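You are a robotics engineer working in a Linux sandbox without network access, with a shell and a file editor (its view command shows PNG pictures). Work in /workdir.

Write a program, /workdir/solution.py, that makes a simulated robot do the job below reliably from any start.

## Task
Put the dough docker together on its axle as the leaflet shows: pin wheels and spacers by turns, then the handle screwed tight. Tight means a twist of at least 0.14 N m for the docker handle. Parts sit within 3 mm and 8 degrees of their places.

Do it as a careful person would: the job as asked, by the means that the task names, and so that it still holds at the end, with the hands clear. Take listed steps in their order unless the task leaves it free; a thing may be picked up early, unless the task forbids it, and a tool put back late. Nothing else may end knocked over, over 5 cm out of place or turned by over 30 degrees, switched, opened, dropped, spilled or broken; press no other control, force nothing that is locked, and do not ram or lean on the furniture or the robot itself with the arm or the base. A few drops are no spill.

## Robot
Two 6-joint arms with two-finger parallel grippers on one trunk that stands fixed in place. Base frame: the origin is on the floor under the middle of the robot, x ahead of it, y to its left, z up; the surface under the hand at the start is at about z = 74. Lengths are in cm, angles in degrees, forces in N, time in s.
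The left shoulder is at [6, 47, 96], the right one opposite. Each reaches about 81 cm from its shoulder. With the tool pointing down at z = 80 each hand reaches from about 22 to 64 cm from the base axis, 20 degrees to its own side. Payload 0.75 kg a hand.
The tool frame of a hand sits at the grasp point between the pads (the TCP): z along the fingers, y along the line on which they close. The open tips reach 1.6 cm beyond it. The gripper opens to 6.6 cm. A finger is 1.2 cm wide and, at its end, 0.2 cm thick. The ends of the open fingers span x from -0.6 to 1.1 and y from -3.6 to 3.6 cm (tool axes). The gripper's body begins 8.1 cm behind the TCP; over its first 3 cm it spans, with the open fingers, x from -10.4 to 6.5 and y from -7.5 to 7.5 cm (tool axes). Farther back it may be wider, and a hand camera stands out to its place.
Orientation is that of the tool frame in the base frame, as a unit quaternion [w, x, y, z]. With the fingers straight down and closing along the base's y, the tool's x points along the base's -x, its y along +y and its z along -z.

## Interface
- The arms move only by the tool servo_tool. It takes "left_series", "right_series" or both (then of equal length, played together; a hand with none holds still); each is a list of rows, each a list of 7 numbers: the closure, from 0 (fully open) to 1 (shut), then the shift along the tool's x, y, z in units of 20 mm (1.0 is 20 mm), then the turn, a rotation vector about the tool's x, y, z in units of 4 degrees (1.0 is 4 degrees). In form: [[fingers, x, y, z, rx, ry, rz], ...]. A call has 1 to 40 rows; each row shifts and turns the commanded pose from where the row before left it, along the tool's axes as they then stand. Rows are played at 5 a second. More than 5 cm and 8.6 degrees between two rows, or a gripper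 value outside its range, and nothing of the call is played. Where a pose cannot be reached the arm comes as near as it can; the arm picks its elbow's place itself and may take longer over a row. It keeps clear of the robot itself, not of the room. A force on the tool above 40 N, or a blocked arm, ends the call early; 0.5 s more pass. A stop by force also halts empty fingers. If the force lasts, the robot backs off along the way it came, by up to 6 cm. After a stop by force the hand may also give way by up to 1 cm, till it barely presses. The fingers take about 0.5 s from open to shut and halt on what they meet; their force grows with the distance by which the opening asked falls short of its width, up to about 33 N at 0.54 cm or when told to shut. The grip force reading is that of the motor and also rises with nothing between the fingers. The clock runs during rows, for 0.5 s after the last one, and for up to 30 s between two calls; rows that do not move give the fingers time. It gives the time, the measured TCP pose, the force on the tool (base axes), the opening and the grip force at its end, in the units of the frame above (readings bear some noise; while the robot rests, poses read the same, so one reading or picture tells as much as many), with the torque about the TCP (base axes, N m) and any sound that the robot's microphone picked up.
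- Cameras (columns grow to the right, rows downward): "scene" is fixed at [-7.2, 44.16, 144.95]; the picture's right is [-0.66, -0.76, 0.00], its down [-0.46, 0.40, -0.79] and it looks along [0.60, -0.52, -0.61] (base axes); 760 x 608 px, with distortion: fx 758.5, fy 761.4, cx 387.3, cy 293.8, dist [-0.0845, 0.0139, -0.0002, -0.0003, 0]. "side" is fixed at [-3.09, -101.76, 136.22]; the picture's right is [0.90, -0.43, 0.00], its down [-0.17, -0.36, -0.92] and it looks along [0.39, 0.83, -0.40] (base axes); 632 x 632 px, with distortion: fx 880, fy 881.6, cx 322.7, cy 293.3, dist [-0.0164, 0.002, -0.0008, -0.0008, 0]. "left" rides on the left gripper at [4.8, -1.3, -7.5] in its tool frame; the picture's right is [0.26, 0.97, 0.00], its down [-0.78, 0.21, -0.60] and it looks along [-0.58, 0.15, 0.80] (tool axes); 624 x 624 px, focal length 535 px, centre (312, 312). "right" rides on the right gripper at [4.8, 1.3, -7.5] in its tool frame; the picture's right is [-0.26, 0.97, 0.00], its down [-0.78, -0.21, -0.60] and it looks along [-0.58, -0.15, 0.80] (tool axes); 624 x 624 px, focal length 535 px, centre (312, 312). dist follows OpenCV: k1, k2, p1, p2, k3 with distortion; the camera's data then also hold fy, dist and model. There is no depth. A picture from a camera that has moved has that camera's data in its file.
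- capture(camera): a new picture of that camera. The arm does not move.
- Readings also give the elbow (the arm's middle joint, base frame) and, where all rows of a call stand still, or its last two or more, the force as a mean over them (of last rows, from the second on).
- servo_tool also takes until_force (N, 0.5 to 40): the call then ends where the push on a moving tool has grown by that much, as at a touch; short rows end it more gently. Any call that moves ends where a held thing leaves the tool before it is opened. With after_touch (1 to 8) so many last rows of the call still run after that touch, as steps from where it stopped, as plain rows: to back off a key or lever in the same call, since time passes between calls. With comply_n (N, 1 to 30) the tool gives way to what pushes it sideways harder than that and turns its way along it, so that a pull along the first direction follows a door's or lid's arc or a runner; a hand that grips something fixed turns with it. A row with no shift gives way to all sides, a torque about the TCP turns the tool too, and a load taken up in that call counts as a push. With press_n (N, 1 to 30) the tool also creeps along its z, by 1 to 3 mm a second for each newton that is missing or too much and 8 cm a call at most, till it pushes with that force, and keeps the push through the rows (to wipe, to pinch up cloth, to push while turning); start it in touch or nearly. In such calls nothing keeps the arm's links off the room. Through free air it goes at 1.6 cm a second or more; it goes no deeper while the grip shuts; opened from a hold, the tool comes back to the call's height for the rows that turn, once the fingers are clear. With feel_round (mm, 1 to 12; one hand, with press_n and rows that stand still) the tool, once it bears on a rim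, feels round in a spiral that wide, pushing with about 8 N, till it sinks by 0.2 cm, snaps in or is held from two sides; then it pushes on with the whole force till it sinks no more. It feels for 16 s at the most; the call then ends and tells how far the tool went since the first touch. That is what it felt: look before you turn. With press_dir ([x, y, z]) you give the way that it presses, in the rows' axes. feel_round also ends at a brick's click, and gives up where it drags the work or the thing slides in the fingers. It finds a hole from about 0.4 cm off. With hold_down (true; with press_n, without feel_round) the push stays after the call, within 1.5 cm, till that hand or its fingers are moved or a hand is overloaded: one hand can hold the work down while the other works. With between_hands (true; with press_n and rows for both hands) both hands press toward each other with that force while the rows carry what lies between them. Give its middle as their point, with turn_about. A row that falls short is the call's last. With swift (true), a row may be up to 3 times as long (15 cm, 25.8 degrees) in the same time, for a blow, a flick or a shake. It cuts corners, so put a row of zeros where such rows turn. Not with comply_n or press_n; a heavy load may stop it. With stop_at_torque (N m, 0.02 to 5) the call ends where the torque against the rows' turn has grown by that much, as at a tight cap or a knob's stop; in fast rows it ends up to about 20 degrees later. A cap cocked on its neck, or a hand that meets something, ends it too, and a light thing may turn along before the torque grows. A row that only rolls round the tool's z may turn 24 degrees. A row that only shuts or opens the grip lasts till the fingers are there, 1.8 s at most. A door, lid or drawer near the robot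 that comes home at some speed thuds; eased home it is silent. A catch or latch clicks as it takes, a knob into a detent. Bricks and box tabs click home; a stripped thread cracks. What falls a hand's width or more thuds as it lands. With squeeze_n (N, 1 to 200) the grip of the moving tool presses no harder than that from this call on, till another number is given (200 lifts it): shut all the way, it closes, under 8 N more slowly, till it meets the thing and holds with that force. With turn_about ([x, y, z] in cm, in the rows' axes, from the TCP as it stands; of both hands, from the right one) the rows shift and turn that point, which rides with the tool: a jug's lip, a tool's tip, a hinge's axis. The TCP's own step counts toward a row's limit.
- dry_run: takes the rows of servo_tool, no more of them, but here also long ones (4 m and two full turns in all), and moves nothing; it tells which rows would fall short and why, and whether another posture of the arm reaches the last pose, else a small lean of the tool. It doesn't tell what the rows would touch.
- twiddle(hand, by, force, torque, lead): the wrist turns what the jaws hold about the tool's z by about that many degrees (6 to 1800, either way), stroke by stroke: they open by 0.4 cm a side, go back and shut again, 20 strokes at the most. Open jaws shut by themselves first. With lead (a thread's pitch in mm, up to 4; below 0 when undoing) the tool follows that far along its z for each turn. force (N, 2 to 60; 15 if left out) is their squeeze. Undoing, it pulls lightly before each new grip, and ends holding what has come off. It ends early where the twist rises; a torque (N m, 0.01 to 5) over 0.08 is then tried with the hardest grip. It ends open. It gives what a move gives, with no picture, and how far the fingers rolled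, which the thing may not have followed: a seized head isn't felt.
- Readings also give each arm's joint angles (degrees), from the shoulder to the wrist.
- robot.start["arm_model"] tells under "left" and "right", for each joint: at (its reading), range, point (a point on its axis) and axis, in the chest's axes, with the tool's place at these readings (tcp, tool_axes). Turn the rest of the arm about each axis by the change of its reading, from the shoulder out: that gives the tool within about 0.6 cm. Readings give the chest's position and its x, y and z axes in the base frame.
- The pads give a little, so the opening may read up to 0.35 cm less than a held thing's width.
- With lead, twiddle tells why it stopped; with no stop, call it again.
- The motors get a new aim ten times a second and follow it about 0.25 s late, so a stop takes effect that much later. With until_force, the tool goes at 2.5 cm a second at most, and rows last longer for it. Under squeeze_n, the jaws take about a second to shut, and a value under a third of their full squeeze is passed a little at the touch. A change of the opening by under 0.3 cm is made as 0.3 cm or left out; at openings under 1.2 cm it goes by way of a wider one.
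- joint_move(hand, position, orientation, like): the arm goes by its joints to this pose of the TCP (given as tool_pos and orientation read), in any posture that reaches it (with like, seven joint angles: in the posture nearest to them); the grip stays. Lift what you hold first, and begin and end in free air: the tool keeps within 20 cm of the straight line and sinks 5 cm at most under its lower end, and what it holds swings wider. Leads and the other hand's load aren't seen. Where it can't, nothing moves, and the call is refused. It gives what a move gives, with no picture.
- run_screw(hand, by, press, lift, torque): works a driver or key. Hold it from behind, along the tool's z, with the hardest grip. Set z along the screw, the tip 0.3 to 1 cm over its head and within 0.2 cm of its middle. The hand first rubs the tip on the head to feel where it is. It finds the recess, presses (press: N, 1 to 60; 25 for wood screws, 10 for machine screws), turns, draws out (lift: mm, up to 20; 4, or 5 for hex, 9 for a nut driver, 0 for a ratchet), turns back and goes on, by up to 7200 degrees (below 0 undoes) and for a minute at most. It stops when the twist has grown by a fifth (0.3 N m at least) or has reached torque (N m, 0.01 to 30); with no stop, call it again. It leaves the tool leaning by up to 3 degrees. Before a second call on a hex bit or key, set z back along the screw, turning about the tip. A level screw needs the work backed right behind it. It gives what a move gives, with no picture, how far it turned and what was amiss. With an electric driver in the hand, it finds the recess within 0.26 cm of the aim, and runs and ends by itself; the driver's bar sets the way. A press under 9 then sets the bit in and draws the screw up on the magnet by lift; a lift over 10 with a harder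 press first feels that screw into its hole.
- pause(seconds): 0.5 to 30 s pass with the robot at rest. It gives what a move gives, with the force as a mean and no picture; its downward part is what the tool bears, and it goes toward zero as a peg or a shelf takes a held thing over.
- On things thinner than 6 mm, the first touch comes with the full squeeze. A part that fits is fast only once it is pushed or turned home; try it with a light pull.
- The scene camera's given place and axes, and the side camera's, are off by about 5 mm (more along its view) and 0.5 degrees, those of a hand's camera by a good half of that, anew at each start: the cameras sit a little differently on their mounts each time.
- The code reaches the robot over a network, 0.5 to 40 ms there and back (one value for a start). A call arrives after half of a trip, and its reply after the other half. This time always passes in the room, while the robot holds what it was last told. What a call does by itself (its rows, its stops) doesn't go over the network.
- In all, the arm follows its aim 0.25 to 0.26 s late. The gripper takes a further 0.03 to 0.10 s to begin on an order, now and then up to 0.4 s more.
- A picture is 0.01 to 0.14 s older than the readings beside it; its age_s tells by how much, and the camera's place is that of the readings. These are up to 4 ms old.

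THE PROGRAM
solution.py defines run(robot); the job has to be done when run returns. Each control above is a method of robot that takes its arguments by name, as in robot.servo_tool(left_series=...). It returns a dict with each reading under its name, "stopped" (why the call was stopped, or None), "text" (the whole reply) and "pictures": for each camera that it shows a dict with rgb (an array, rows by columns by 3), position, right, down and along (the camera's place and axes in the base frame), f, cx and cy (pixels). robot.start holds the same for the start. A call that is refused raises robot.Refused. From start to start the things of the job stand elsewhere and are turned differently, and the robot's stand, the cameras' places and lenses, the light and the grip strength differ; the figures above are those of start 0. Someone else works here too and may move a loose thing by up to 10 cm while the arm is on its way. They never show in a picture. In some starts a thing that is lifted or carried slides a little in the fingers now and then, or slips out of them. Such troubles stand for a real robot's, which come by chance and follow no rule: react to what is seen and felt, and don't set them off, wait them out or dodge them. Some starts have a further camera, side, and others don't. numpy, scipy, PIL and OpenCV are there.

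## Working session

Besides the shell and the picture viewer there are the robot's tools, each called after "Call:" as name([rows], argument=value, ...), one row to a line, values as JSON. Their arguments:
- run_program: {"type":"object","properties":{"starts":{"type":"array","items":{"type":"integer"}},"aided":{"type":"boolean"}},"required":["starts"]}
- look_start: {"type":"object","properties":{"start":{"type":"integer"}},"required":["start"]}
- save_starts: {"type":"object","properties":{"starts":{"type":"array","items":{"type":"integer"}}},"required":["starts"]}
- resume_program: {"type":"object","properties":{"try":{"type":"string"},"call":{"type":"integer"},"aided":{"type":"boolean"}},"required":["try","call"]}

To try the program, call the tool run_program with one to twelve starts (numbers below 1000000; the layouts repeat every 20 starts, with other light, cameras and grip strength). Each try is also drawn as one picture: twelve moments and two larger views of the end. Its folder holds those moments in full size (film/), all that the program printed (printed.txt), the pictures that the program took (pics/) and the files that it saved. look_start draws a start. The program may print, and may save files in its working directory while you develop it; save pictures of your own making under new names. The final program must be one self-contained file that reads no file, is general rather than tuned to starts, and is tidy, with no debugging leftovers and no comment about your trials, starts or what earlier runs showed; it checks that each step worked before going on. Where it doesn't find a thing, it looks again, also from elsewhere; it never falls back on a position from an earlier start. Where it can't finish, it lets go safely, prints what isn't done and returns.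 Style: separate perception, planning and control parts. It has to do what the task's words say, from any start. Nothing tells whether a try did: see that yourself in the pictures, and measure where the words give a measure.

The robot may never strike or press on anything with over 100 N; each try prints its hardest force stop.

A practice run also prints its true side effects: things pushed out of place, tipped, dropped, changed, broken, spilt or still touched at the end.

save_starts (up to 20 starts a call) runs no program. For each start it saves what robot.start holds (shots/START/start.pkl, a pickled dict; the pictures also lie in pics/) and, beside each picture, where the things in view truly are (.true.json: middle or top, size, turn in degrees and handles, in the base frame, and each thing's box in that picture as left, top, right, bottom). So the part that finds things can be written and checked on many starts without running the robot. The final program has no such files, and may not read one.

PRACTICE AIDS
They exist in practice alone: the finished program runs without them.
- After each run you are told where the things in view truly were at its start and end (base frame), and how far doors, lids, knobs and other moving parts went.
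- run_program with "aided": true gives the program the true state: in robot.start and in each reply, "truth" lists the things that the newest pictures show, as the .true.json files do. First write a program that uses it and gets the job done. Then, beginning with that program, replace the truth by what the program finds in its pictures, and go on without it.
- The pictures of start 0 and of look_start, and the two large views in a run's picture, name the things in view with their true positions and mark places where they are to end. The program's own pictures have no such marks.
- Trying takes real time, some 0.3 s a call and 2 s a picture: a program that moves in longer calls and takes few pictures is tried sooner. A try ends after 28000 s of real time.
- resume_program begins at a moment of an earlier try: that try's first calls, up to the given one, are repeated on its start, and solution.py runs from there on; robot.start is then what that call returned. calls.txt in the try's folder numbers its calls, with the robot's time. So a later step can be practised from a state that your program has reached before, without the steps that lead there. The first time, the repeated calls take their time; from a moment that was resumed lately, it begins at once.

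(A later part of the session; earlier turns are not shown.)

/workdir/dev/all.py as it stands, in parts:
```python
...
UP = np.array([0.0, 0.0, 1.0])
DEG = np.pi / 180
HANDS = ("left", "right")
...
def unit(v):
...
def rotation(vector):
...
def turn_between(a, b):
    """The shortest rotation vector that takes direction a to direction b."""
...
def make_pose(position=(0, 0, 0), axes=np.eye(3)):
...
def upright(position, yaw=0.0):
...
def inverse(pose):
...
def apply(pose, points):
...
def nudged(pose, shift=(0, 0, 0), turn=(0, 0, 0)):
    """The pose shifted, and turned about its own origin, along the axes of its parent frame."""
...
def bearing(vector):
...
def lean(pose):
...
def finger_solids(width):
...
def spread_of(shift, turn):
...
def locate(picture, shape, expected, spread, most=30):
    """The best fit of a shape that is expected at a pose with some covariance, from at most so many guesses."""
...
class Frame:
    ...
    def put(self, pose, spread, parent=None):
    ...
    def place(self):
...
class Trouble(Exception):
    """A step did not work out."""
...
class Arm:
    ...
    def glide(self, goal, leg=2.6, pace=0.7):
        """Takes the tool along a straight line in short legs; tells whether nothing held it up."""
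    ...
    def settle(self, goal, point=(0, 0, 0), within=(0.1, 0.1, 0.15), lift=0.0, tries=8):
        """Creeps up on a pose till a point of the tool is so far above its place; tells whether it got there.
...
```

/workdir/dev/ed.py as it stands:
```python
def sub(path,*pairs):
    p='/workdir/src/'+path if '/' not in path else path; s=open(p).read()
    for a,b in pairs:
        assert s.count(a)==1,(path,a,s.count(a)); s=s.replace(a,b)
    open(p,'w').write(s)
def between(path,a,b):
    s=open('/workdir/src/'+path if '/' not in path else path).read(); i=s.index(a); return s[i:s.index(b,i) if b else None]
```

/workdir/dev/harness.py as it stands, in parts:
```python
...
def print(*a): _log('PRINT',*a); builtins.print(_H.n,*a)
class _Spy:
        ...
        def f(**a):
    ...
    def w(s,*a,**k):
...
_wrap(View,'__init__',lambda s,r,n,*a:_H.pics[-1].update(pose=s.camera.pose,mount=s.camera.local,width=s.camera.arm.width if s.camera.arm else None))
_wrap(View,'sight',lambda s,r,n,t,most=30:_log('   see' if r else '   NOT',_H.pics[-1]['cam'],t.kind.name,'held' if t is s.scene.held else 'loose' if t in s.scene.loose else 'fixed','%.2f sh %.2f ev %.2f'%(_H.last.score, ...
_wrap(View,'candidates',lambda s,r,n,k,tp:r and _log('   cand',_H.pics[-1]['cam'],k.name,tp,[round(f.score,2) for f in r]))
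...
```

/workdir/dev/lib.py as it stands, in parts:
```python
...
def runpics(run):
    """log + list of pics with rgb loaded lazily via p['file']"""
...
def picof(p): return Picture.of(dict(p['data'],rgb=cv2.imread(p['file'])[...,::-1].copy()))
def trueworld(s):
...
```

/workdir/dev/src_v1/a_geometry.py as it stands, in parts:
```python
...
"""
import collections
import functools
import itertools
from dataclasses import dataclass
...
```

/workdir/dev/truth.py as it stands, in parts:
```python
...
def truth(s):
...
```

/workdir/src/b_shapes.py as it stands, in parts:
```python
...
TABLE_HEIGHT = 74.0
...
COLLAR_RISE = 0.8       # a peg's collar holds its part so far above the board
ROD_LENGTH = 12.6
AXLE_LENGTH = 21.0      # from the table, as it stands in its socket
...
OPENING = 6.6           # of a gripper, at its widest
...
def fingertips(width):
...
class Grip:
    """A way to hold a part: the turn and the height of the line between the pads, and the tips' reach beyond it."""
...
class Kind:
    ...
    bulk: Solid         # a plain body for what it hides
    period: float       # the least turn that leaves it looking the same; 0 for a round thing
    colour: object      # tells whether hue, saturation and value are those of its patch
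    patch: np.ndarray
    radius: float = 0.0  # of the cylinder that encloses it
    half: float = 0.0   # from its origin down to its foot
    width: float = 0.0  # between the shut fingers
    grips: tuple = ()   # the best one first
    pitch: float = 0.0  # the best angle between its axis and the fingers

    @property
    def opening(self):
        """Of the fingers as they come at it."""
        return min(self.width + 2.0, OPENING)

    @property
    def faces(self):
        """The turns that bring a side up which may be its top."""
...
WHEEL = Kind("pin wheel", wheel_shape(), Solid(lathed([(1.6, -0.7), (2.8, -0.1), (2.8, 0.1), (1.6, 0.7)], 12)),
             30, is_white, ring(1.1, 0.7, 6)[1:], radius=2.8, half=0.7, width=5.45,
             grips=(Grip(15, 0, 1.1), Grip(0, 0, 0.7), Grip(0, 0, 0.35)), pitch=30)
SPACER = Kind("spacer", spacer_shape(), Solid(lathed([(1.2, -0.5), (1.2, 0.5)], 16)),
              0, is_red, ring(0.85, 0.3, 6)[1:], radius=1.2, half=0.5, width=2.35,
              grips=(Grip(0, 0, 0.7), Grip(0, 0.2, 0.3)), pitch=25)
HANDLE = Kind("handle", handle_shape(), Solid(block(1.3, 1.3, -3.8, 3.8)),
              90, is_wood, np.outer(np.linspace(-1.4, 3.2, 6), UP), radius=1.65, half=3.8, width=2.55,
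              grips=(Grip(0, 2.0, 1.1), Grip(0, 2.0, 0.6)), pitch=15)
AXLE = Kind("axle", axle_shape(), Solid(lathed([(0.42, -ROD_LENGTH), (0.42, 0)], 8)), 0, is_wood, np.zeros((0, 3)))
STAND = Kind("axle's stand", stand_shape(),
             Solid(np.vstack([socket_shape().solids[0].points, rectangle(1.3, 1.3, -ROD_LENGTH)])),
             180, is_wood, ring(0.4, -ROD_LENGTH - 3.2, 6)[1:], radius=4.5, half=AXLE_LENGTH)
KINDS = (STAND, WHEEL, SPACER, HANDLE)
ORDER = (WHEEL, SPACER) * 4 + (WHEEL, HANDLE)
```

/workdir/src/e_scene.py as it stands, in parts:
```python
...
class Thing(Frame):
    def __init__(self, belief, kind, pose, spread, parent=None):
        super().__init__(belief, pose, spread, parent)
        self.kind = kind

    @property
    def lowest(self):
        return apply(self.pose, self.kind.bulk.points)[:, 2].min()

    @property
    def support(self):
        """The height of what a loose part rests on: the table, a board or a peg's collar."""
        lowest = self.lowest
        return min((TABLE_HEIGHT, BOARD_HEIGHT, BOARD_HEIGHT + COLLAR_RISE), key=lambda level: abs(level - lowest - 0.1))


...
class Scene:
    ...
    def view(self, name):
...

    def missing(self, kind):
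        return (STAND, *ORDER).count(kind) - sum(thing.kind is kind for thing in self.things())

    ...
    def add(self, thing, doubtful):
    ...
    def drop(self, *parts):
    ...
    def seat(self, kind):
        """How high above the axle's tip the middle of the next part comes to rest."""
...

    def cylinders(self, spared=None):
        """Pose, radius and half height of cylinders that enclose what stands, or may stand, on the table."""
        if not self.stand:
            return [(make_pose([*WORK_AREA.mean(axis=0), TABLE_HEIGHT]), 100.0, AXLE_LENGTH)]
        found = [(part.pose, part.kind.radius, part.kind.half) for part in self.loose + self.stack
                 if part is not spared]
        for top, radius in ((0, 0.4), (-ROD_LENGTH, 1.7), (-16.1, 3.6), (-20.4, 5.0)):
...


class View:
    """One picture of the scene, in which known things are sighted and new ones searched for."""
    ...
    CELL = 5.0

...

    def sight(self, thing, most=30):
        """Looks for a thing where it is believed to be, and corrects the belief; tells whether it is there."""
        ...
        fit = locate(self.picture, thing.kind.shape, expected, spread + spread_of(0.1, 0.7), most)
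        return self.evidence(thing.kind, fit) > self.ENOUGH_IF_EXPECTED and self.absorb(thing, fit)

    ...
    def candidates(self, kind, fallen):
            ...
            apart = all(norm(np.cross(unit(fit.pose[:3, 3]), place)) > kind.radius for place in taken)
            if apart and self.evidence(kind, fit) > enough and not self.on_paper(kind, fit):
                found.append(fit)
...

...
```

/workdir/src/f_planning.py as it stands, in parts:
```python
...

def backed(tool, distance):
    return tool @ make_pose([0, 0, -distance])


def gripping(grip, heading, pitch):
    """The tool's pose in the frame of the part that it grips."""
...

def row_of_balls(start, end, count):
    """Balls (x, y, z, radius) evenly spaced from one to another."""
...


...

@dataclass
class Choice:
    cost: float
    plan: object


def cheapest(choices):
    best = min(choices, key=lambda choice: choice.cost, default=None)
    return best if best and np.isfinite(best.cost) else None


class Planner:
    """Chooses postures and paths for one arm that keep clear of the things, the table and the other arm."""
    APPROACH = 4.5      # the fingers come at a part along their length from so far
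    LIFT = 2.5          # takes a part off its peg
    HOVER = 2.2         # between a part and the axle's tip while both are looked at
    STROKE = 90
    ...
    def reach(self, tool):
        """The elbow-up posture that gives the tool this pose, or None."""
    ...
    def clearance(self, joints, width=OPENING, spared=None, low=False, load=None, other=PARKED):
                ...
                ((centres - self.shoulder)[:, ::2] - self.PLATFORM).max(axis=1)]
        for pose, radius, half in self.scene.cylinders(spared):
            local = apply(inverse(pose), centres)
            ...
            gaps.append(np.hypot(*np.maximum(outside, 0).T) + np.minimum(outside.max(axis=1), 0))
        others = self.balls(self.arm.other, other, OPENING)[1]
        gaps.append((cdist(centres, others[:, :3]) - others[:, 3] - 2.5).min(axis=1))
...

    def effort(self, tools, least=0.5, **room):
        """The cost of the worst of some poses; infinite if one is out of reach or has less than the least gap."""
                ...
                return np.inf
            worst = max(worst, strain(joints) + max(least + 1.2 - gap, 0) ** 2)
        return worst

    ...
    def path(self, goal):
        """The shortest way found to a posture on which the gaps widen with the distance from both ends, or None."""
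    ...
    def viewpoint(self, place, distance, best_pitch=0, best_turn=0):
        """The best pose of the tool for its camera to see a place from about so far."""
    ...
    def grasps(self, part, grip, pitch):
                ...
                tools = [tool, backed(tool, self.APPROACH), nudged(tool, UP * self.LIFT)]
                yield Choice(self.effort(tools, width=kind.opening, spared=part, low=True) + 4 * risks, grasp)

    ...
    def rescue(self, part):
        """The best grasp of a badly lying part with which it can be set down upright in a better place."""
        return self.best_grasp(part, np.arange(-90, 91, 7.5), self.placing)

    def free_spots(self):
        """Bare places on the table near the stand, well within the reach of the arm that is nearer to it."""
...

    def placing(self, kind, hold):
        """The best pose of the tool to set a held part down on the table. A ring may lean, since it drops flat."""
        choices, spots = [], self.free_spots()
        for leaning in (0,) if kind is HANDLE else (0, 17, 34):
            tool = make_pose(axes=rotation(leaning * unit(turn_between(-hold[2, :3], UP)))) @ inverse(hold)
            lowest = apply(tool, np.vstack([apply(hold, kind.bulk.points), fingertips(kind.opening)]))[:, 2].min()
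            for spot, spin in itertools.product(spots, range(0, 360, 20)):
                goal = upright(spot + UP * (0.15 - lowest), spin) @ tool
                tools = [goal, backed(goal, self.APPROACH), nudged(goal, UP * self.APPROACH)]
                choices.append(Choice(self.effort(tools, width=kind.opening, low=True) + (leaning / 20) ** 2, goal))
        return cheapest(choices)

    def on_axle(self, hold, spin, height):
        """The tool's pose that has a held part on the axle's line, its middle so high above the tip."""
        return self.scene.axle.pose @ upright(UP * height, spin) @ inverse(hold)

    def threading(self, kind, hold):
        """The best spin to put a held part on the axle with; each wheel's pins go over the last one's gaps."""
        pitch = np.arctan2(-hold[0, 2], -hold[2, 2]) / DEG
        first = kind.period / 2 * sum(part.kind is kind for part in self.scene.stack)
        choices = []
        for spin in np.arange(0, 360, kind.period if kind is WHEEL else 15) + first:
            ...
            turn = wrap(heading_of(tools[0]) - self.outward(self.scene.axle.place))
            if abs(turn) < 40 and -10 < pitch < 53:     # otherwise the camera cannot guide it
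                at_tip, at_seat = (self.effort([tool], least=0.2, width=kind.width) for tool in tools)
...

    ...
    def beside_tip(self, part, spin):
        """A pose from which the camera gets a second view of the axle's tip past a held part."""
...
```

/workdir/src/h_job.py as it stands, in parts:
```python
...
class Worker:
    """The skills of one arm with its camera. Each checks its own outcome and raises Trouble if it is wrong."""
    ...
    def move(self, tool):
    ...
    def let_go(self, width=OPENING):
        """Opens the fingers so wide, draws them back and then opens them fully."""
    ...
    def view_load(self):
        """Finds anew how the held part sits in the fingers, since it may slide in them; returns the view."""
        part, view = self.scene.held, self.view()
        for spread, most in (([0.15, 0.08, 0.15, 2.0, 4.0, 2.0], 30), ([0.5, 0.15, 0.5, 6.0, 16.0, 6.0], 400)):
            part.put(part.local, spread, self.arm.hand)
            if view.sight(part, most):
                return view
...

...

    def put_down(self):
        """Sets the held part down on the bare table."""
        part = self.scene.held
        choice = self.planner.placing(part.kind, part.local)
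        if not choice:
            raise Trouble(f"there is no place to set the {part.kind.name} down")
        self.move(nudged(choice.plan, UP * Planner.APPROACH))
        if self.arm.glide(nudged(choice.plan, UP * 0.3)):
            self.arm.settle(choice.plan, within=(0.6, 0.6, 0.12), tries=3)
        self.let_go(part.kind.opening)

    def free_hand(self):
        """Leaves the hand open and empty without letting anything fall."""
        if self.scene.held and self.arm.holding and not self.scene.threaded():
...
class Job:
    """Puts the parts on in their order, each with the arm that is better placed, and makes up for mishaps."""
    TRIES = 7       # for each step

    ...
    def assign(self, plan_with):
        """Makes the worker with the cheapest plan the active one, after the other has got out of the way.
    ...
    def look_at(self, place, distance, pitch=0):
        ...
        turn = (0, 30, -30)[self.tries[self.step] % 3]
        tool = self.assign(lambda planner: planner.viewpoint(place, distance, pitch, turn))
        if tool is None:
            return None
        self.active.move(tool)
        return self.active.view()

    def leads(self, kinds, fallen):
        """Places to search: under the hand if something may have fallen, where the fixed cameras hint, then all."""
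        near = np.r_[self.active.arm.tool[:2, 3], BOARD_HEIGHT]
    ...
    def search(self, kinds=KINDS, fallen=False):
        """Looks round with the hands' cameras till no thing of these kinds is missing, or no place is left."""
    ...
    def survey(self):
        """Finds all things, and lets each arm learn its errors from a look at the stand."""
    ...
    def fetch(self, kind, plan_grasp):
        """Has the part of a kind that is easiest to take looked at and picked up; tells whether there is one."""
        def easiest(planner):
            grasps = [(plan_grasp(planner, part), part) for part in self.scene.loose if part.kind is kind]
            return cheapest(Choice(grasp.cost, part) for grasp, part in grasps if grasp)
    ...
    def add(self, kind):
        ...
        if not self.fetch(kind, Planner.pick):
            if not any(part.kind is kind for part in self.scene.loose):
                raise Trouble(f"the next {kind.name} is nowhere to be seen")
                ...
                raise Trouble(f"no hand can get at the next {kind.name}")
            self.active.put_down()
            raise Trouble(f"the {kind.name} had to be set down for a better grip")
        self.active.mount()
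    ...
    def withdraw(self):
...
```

View /workdir/dev/m.png

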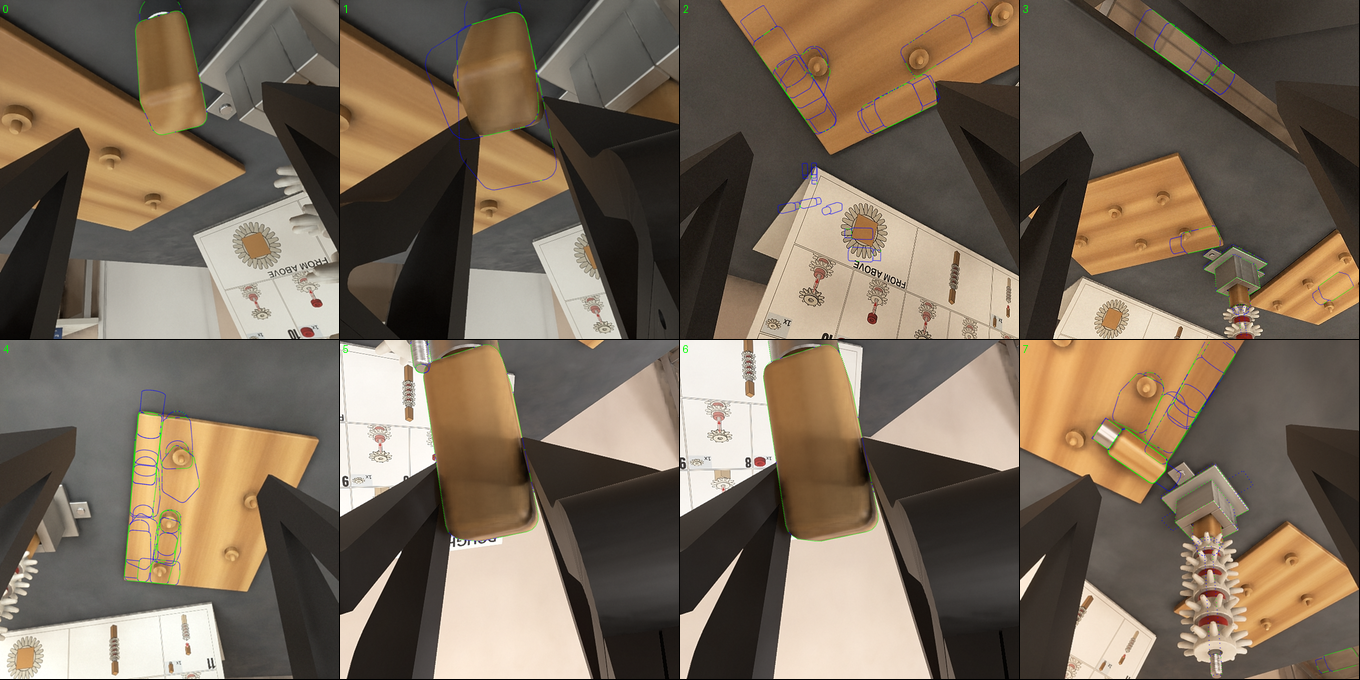

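```bash
cd /workdir/dev && export OMP_NUM_THREADS=1 OPENBLAS_NUM_THREADS=1 && cp -r ../src src_v2 && python3 - <<'E'
from ed import *
sub('b_shapes.py',
('''@dataclass
class Shape:''','''@dataclass
class Prism:
    """An upright body whose cross-section is a square, of some half width, with rounded corners."""
    half: float
    corner: float
    low: float
    high: float

    def distances(self, points):
        beside = np.hypot(*np.maximum(np.abs(points[:, :2]) - self.half + self.corner, 0).T) - self.corner
        beyond = np.maximum(self.low - points[:, 2], points[:, 2] - self.high)
        return np.hypot(np.maximum(beside, 0), np.maximum(beyond, 0)) + np.minimum(np.maximum(beside, beyond), 0)


@dataclass
class Shape:'''),
("return min(self.width + 2.0, OPENING)","return min(self.width + 1.5, OPENING)"),
("""    pitch: float = 0.0  # the best angle between its axis and the fingers
""","""    pitch: float = 0.0  # the best angle between its axis and the fingers,
    most_pitch: float = 53.0    # and the largest at which the camera sees the axle's tip under it
    leanings: tuple = (0, 17, 34)   # at which it may be set down
"""),
("""    @property
    def faces(self):""","""    @property
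    def prism(self):
        return Prism(1.3, 0.5, -self.half, self.half) if self is HANDLE else Prism(self.radius, self.radius, -self.half, self.half)

    @property
    def faces(self):"""),
("grips=(Grip(0, 2.0, 1.1), Grip(0, 2.0, 0.6)), pitch=15)","grips=(Grip(0, 2.0, 1.1), Grip(0, 2.0, 0.6), Grip(0, 0, 0.8)), pitch=15, most_pitch=37, leanings=(0, 90))"))
sub('e_scene.py',(between('e_scene.py','    def cylinders(','class View'),'''    def obstacles(self, spared=None):
        """Prisms, each with its pose, that enclose what stands, or may stand, on the table."""
        if not self.stand:
            return [(Prism(100, 100, 0, TABLE_HEIGHT + AXLE_LENGTH), np.eye(4))]
        stand = self.stand.pose
        return ([(prism, stand) for prism in STAND_PRISMS] + [(PEG, peg) for peg in self.empty_pegs]
                + [(part.kind.prism, part.pose) for part in self.loose + self.stack if part is not spared])


'''))
sub('b_shapes.py',("KINDS = (STAND,","""STAND_PRISMS = [Prism(half, corner, -AXLE_LENGTH, top)
                for half, corner, top in ((0.4, 0.4, 0), (1.3, 0.5, -ROD_LENGTH), (2.6, 0.2, -16.1), (4.0, 0.2, -20.4))]
PEG = Prism(0.7, 0.7, -COLLAR_RISE, COLLAR_RISE)
KINDS = (STAND,"""))
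sub('f_planning.py',
(between('f_planning.py','        for pose, radius, half in self.scene.cylinders','        others = self.balls'),
 "        gaps += [prism.distances(apply(inverse(pose), centres)) for prism, pose in self.scene.obstacles(spared)]\n"),
("""def backed(tool""",'''def pitch_of(hold):
    """The pitch that the tool has while a part in this hold is upright."""
    return np.arctan2(-hold[0, 2], -hold[2, 2]) / DEG


def backed(tool'''),
("        pitch = np.arctan2(-hold[0, 2], -hold[2, 2]) / DEG\n","        pitch = pitch_of(hold)\n"),
("-10 < pitch < 53:","-10 < pitch < kind.most_pitch:"),
("yield Choice(self.effort(tools, width=kind.opening,","yield Choice(self.effort(tools, 0.15, width=kind.opening,"),
("max(least + 1.2 - gap, 0) ** 2","max(least + 1.4 - gap, 0) ** 2"),
("np.arange(-90, 91, 7.5)","np.arange(-135, 136, 7.5)"),
("with which it can be set down upright in a better place","with which it can be set down in a better way"),
(between('f_planning.py','    def placing(','    def on_axle('),'''    def placing(self, kind, hold):
        """The best pose of the tool to set a held part down on the table.

        A ring may lean, since it drops flat. A handle that cannot be stood up is laid so that the next grasp can.
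        """
        choices, spots, pitch = [], self.free_spots(), pitch_of(hold)
        for leaning in kind.leanings:
            tool = make_pose(axes=rotation(leaning * unit(turn_between(-hold[2, :3], UP)))) @ inverse(hold)
            lowest = apply(tool, np.vstack([apply(hold, kind.bulk.points), fingertips(kind.opening)]))[:, 2].min()
            regrasp = make_pose(axes=rotation([0, pitch - np.copysign(52, pitch), 0]))
            for spot, spin in itertools.product(spots, range(0, 360, 20)):
                goal = upright(spot + UP * (0.15 - lowest), spin) @ tool
                tools = [goal, backed(goal, self.APPROACH), nudged(goal, UP * self.APPROACH)]
                if leaning == 90:
                    tools += [goal @ regrasp, backed(goal @ regrasp, self.APPROACH)]
                choices.append(Choice(self.effort(tools, width=kind.opening, low=True) + (leaning / 20) ** 2, goal))
            if cheapest(choices):
                break
        return cheapest(choices)

'''))
E
cat > p5.py <<'E'
# coverage of pick/rescue for random fallen poses
from lib import *
import multiprocessing as mp
def boards(s):
    T=truth(s); return [(upright([*b['centre'][:2],74],b['yaw']),np.array(b['size'][:2])/2) for b in T['peg board']]
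def onboard(B,p,m=0):
    return np.any([(np.abs(apply(inverse(P),p)[...,:2])<h+m).all(-1) for P,h in B],axis=0)
def one(i):
    rng=np.random.default_rng(i); s=i%20; kind=eval(sys.argv[1]); sc,arms=trueworld(s); P={h:Planner(sc,a) for h,a in arms.items()}; B=boards(s); st=sc.stand.place
    tt=sc.tabletop; d=np.abs(tt.points-st)[...,:2]; bare=~onboard(B,tt.points,.3)&(d.max(-1)>4.3)&~((d[...,0]<1.3)&(d[...,1]<6.4))&(tt.points[...,0]>19.5); tt.room=ndimage.distance_transform_edt(bare)*.5
    last={HANDLE:9,SPACER:7,WHEEL:8}[kind]; home=[p for p in sc.loose if p.kind is kind][-1].place
    for k in ORDER[:last+1]:
        p=[p for p in sc.loose if p.kind is k][0]; sc.drop(p); sc.empty_pegs.append(make_pose([*p.place[:2],76]))
        if len(sc.stack)<last: sc.stack.append(Thing(sc.belief,k,upright(UP*sc.seat(k)),np.zeros(6),sc.axle))
    tipped=kind is HANDLE or (kind is SPACER and i%3==0)
    while True:
        xy=st+(home-st)*rng.uniform(0,1)**2+rng.normal(0,6,3); z=75.2 if onboard(B,xy) else 74
        pose=make_pose([*xy[:2],z+((1.3 if kind is HANDLE else 1.2) if tipped else kind.half)],rotation(UP*rng.uniform(0,360))@rotation([0,90*tipped,0]))
        pts=apply(pose,np.vstack([kind.bulk.points*[1,1,f] for f in (1,.6,.3,0)]+[np.outer(np.linspace(-1,1,5),UP*kind.half)]))
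        if xy[0]>21 and onboard(B,pts).any()==(z>74) and min(pr.distances(apply(inverse(q),pts)).min() for pr,q in sc.obstacles())>0: break
    part=Thing(sc.belief,kind,pose,np.zeros(6)); sc.add(part,False); t0=time.time(); res='NONE'
    for name in ('pick','rescue'):
        c=[(g.cost,h,g) for h in HANDS if (g:=getattr(P[h],name)(part))]
        if c:
            cost,h,g=min(c,key=lambda x:x[0]); pl=P[h]; v=pl.viewpoint(part.place,21,15)
            if v: pl.hand.joints=pl.reach(v.plan)
            res=f"{name} {h} cost {cost:.1f} pitch {pitch_of(inverse(g.plan)):.0f} tool {180-lean(pose@g.plan):.0f} view {bool(v)} path {pl.path(pl.reach(backed(pose@g.plan,4.5))) is not None}"; break
    return f"{i} s{s} at {pose[:3,3]} rel {(pose[:3,3]-st)[:2]} top {bearing(pose[:,2]) if tipped else 0:.0f} spots {len(P['right'].free_spots())} {time.time()-t0:.0f}s {res}"
for l in mp.Pool(2).imap(one,eval(sys.argv[2])): print(l,flush=True)
E
python3 -c "
from truth import *
print(truth(3)['peg board'])"; time python3 p5.py HANDLE "range(30)"
```

```text
[{'name': 'peg board', 'centre': [38.6, 17.8, 75.4], 'size': [19.0, 25.0, 2.8], 'yaw': -111.0, 'tilt': 0, 'foot_top_z': [74.0, 76.8], 'box': [0, 0, 375, 252]}, {'name': 'peg board', 'centre': [40.5, -26.6, 75.4], 'size': [19.0, 25.0, 2.8], 'yaw': -102.0, 'tilt': 0, 'foot_top_z': [74.0, 76.8]}]
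0 s0 at [ 68.82 -20.4   75.3 ] rel [ 18.32 -14.9 ] top -23 spots 6 0s NONE
1 s1 at [ 49.86 -30.65  76.5 ] rel [  4.36 -15.15] top 109 spots 6 27s rescue right cost 22.3 pitch 98 tool 8 view True path True
2 s2 at [ 41.82 -20.88  76.5 ] rel [  6.32 -10.38] top 67 spots 6 32s rescue right cost 20.6 pitch 98 tool 7 view True path True
3 s3 at [25.22 -3.16 75.3 ] rel [-15.28   2.34] top 34 spots 6 30s rescue right cost 4.5 pitch 75 tool 15 view True path True
4 s4 at [30.65  3.42 75.3 ] rel [-9.85  3.92] top -141 spots 6 27s rescue right cost 22.2 pitch -75 tool 15 view True path True
5 s5 at [ 37.55 -28.59  75.3 ] rel [-2.95 -8.09] top -0 spots 6 16s rescue right cost 8.1 pitch -45 tool 45 view True path True
6 s6 at [ 57.46 -27.57  75.3 ] rel [ 11.96 -22.07] top -117 spots 6 36s rescue right cost 6.3 pitch -45 tool 45 view True path True
7 s7 at [ 43.72 -13.33  75.3 ] rel [ 8.22 -7.83] top 168 spots 6 29s rescue right cost 23.0 pitch 90 tool 180 view True path True
8 s8 at [ 46.62 -42.86  76.5 ] rel [  6.12 -27.36] top 6 spots 6 8s rescue right cost 2.7 pitch 52 tool 38 view True path True
9 s9 at [ 54.95 -34.94  76.5 ] rel [  9.45 -19.44] top 157 spots 6 34s rescue right cost 3.5 pitch -52 tool 38 view True path True
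10 s10 at [ 43.46 -45.3   75.3 ] rel [  2.96 -24.8 ] top -175 spots 6 5s rescue right cost 26.1 pitch -82 tool 8 view True path True
11 s11 at [43.78 -3.58 75.3 ] rel [8.28 6.92] top 53 spots 6 6s rescue right cost 23.2 pitch 98 tool 8 view True path True
12 s12 at [ 51.92 -22.07  75.3 ] rel [6.42 3.43] top 126 spots 6 9s rescue right cost 32.6 pitch -128 tool 38 view True path False
13 s13 at [ 26.15 -29.19  75.3 ] rel [-9.35 -8.69] top 28 spots 6 2s rescue right cost 30.3 pitch -98 tool 7 view True path True
14 s14 at [ 52.41 -46.74  76.5 ] rel [  6.91 -26.24] top -28 spots 6 27s rescue right cost 3.6 pitch 68 tool 22 view True path True
15 s15 at [ 62.89 -22.55  75.3 ] rel [17.39 -7.05] top 7 spots 6 15s rescue right cost 21.5 pitch 105 tool 15 view True path True
16 s16 at [ 42.84 -10.95  76.5 ] rel [  7.34 -10.45] top -97 spots 6 37s rescue right cost 3.8 pitch -52 tool 38 view True path True
17 s17 at [32.21 -5.94 75.3 ] rel [-13.29   4.56] top -60 spots 6 32s rescue right cost 21.9 pitch 90 tool 180 view True path True
18 s18 at [51.96 -8.67 75.3 ] rel [ 6.46 -3.17] top -130 spots 6 0s NONE
19 s19 at [ 47.74 -12.14  75.3 ] rel [ 7.24 -1.64] top 112 spots 6 6s rescue right cost 26.7 pitch -120 tool 30 view True path True
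20 s0 at [58.71  0.94 75.3 ] rel [8.21 6.44] top 147 spots 6 1s rescue left cost 3.8 pitch -52 tool 38 view True path True
21 s1 at [ 55.72 -37.75  75.3 ] rel [ 10.22 -22.25] top -133 spots 6 33s rescue right cost 4.4 pitch -52 tool 38 view True path True
22 s2 at [ 29.3  -20.57  76.5 ] rel [ -6.2  -10.07] top 165 spots 6 42s rescue right cost 21.5 pitch 82 tool 8 view True path True
23 s3 at [ 48.87 -11.56  75.3 ] rel [ 8.37 -6.06] top -51 spots 6 7s rescue right cost 1.9 pitch -52 tool 38 view True path True
24 s4 at [ 47.98 -14.57  76.5 ] rel [  7.48 -14.07] top -104 spots 6 16s rescue right cost 7.5 pitch 60 tool 30 view True path True
25 s5 at [ 46.85 -24.57  75.3 ] rel [ 6.35 -4.07] top 81 spots 6 3s rescue right cost 31.6 pitch -128 tool 38 view True path True
26 s6 at [28.47 -4.2  75.3 ] rel [-17.03   1.3 ] top -67 spots 6 53s rescue right cost 3.7 pitch -52 tool 38 view True path True
27 s7 at [45.18 -9.84 75.3 ] rel [ 9.68 -4.34] top -25 spots 6 18s rescue right cost 4.0 pitch 68 tool 22 view True path True
28 s8 at [ 45.28 -32.2   76.5 ] rel [  4.78 -16.7 ] top 18 spots 6 9s rescue right cost 2.7 pitch 60 tool 30 view True path True
29 s9 at [ 45.46 -41.05  76.5 ] rel [ -0.04 -25.55] top -133 spots 6 40s rescue right cost 5.5 pitch -52 tool 38 view True path True
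real	5m17.681s
user	10m6.079s
sys	0m0.601s
```

```bash
cd /workdir/dev && export OMP_NUM_THREADS=1 OPENBLAS_NUM_THREADS=1; python3 p5.py SPACER "range(60)" > o1.txt; python3 p5.py WHEEL "range(40)" > o2.txt; for f in o1.txt o2.txt; do echo $f $(grep -c " pick " $f); grep -E -v " pick .*view True path True" $f; done
```

```text
o1.txt 49
12 s12 at [ 51.46 -22.44  75.2 ] rel [5.96 3.06] top 126 spots 6 7s pick right cost 14.4 pitch -131 tool 41 view True path False
16 s16 at [30.11 -2.18 74.5 ] rel [-5.39 -1.68] top 0 spots 6 2s NONE
18 s18 at [38.16 -5.19 75.2 ] rel [-7.34  0.31] top -11 spots 6 23s rescue left cost 2.9 pitch 128 tool 38 view True path True
24 s4 at [46.36 -0.42 75.2 ] rel [5.86 0.08] top -143 spots 6 1s NONE
30 s10 at [ 45.03 -27.91  75.2 ] rel [ 4.53 -7.41] top -78 spots 6 11s rescue right cost 5.1 pitch -60 tool 33 view True path True
33 s13 at [ 31.34 -34.35  75.2 ] rel [ -4.16 -13.85] top 156 spots 6 21s rescue right cost 4.2 pitch 128 tool 40 view True path True
36 s16 at [38.78 -6.29 75.2 ] rel [ 3.28 -5.79] top 51 spots 6 8s rescue right cost 9.2 pitch 113 tool 27 view True path True
39 s19 at [ 42.27 -16.8   75.2 ] rel [ 1.77 -6.3 ] top -151 spots 6 2s rescue right cost 12.8 pitch -68 tool 27 view True path True
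42 s2 at [ 31.13 -15.58  75.2 ] rel [-4.37 -5.08] top -80 spots 6 16s rescue right cost 10.5 pitch -52 tool 38 view True path True
45 s5 at [ 34.63 -28.03  75.2 ] rel [-5.87 -7.53] top -176 spots 6 24s rescue right cost 6.6 pitch -75 tool 15 view True path True
48 s8 at [ 48.01 -17.5   75.2 ] rel [ 7.51 -2.  ] top -125 spots 6 10s rescue right cost 8.0 pitch -45 tool 47 view True path True
54 s14 at [ 44.26 -14.27  75.2 ] rel [-1.24  6.23] top 31 spots 6 1s NONE
o2.txt 37
4 s4 at [47.7  3.2 74.7] rel [7.2 3.7] top 0 spots 6 1s NONE
15 s15 at [48.95 -9.64 74.7 ] rel [3.45 5.86] top 0 spots 6 1s NONE
21 s1 at [53.34 -7.73 74.7 ] rel [7.84 7.77] top 0 spots 6 1s NONE
```

```bash
cd /workdir/dev && export OMP_NUM_THREADS=1 OPENBLAS_NUM_THREADS=1 && python3 - <<'E'
from ed import *
sub('a_geometry.py',("import collections\n","import collections\nimport contextlib\n"))
sub('f_planning.py',
("""def row_of_balls(""",'''def lowered(tool, kind, hold):
    """The tool's pose, shifted down till the held part or the fingers all but touch the table."""
    lowest = apply(tool, np.vstack([apply(hold, kind.bulk.points), fingertips(kind.opening)]))[:, 2].min()
    return nudged(tool, UP * (TABLE_HEIGHT + 0.15 - lowest))


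def row_of_balls('''),
("""            lowest = apply(tool, np.vstack([apply(hold, kind.bulk.points), fingertips(kind.opening)]))[:, 2].min()
            regrasp""","            regrasp"),
("goal = upright(spot + UP * (0.15 - lowest), spin) @ tool","goal = lowered(upright(spot, spin) @ tool, kind, hold)"))
sub('h_job.py',
(between('h_job.py','    def put_down(','    def free_hand('),'''    def put_down(self):
        """Sets the held part down on the bare table or, if it cannot get there, on what is under it."""
        part = self.scene.held
        if choice := self.planner.placing(part.kind, part.local):
            with contextlib.suppress(Trouble):
                self.move(nudged(choice.plan, UP * Planner.APPROACH))
                self.view_load()
        goal = lowered(self.arm.tool, part.kind, part.local)
        if self.arm.glide(nudged(goal, UP * 0.3)):
            self.arm.settle(goal, within=(0.6, 0.6, 0.12), tries=3)
        self.let_go(part.kind.opening)

'''),
("""        for spread, most in (([0.15, 0.08, 0.15, 2.0, 4.0, 2.0], 30), ([0.5, 0.15, 0.5, 6.0, 16.0, 6.0], 400)):
            part.put(part.local, spread, self.arm.hand)
""","""        for shift, turn, most in ((0.15, 4, 30), (0.5, 16, 400), (1.2, 25, 1500)):
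            part.put(part.local, [shift, 0.1, shift, 1 + turn / 4, turn, 1 + turn / 4], self.arm.hand)
"""),
("TRIES = 7 ","TRIES = 9 "),
(between('h_job.py','        tool = self.assign(lambda planner: planner.viewpoint(place, distance','    def leads('),
'''        tool = self.assign(lambda planner: planner.viewpoint(place, distance, pitch, turn))
        if tool is None:
            return None
        with contextlib.suppress(Trouble):
            self.active.move(tool)
        return self.active.view()

'''),
(between('h_job.py','''            if not any(part.kind is kind for part in self.scene.loose):''','''            self.active.put_down()
            raise'''),'''            if not (parts := self.scene.loose_parts(kind)):
                raise Trouble(f"the next {kind.name} is nowhere to be seen")
            if not self.fetch(kind, Planner.rescue):
                self.scene.drop(*parts)
                raise Trouble(f"no hand can get at the next {kind.name}")
'''),
("for part in self.scene.loose if part.kind is kind]","for part in self.scene.loose_parts(kind)]"))
sub('e_scene.py',("    def missing(self, kind):","""    def loose_parts(self, kind):
        return [part for part in self.loose if part.kind is kind]

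    def missing(self, kind):"""))
E
cat > t5.py <<'E'
from lib import *
L,P=runpics('018_start161'); p=P[405]; pic=picof(p); pic.screens[:]=[(f,inverse(p['mount'])) for f in finger_solids(p['width'])]
exp=inverse(p['mount'])@inverse(gripping(HANDLE.grips[0],0,22)); R=np.kron(np.eye(2),p['mount'][:3,:3].T)
for shift,turn,most in ((.5,16,400),(1.2,25,1500)):
    t0=time.time(); f=locate(pic,HANDLE.shape,exp,R@np.diag(np.square([shift,.1,shift,1+turn/4,turn,1+turn/4]))@R.T+spread_of(.1,.7),most); print(f.score,f.share,(p['mount']@f.pose)[:3,3],pitch_of(p['mount']@f.pose),time.time()-t0)
E
python3 t5.py; grep "^404" ../runs/018_start161/log.txt
cat > y5.py <<'E'


# repeated tilted drops of handle and spacer after three parts are on; no screwing
_run0=_run
def _run(robot):
    seed=int(abs(robot.start['right_tool_pos'][1])*100); rng=np.random.default_rng(seed)
    job=Job(robot); sc=job.scene; mount=Worker.mount
    def toss(w):
        part=sc.held; ch=w.planner.threading(part.kind,part.local)
        if not ch: raise Trouble('crooked')
        far=w.planner.beside_tip(part,ch.plan); p0=w.arm.tool[:3,3]
        for i in range(50):
            pos=far[:3,3]+(p0-far[:3,3])*rng.uniform(.1,1)*[1,1,.2]; tool=make_pose(pos,rotation(rng.uniform(35,55)*unit([*rng.normal(size=2),0]))@far[:3,:3])
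            if np.isfinite(w.planner.effort([tool],2,width=2.5,load=part)) and w.planner.path(w.planner.reach(tool)): break
        w.move(tool); print('DROP',part.kind.name,w.arm.tool[:3,3]); w.let_go(); raise StopIteration
    for kind in ORDER[:3]+(HANDLE,SPACER,HANDLE,SPACER,HANDLE,SPACER,HANDLE):
        if len(sc.stack)>=3: Worker.mount=toss
        for t in range(6):
            job.tries[job.step]=t
            try:
                job.active.free_hand()
                if not job.surveyed: job.survey()
                job.search([kind],fallen=True); job.add(kind); break
            except StopIteration: job.search([kind],fallen=True); break
            except Trouble as e:
                print('trouble',e)
                if 'nowhere' in str(e): break
    job.withdraw()
E
cd .. && sh dev/mk.sh y5
```

```text
0.4675671458244324 0.9909638554216867 [ 1.98 -0.03  2.88] -5.071555481460424 1.1234405040740967
0.8922250866889954 0.9164086687306502 [1.56 0.02 4.47] 3.3690769512411065 16.12129020690918
404    glide True [-0.03  0.05  0.08 -0.01  0.26 -0.01] F [-1.1 -0.8 -1.9] w 2.52
```

```bash
cd /workdir/dev && python3 - <<'E'
from ed import *
sub('h_job.py',
("""        for shift, turn, most in ((0.15, 4, 30), (0.5, 16, 400), (1.2, 25, 1500)):
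""","""        for shift, turn, most, enough in ((0.15, 4, 30, 0.75), (0.5, 16, 400, 0.75), (1.2, 25, 1500, 0.62)):
"""),("if view.sight(part, most):","if view.sight(part, most, enough):"))
sub('e_scene.py',("def sight(self, thing, most=30):","def sight(self, thing, most=30, enough=ENOUGH_IF_EXPECTED):"),
("fit) > self.ENOUGH_IF_EXPECTED and","fit) > enough and"))
sub('/workdir/dev/harness.py',("t,most=30:_log","t,*a:_log"))
E
cd .. && sh dev/mk.sh y5
```

```text
(no output)
```

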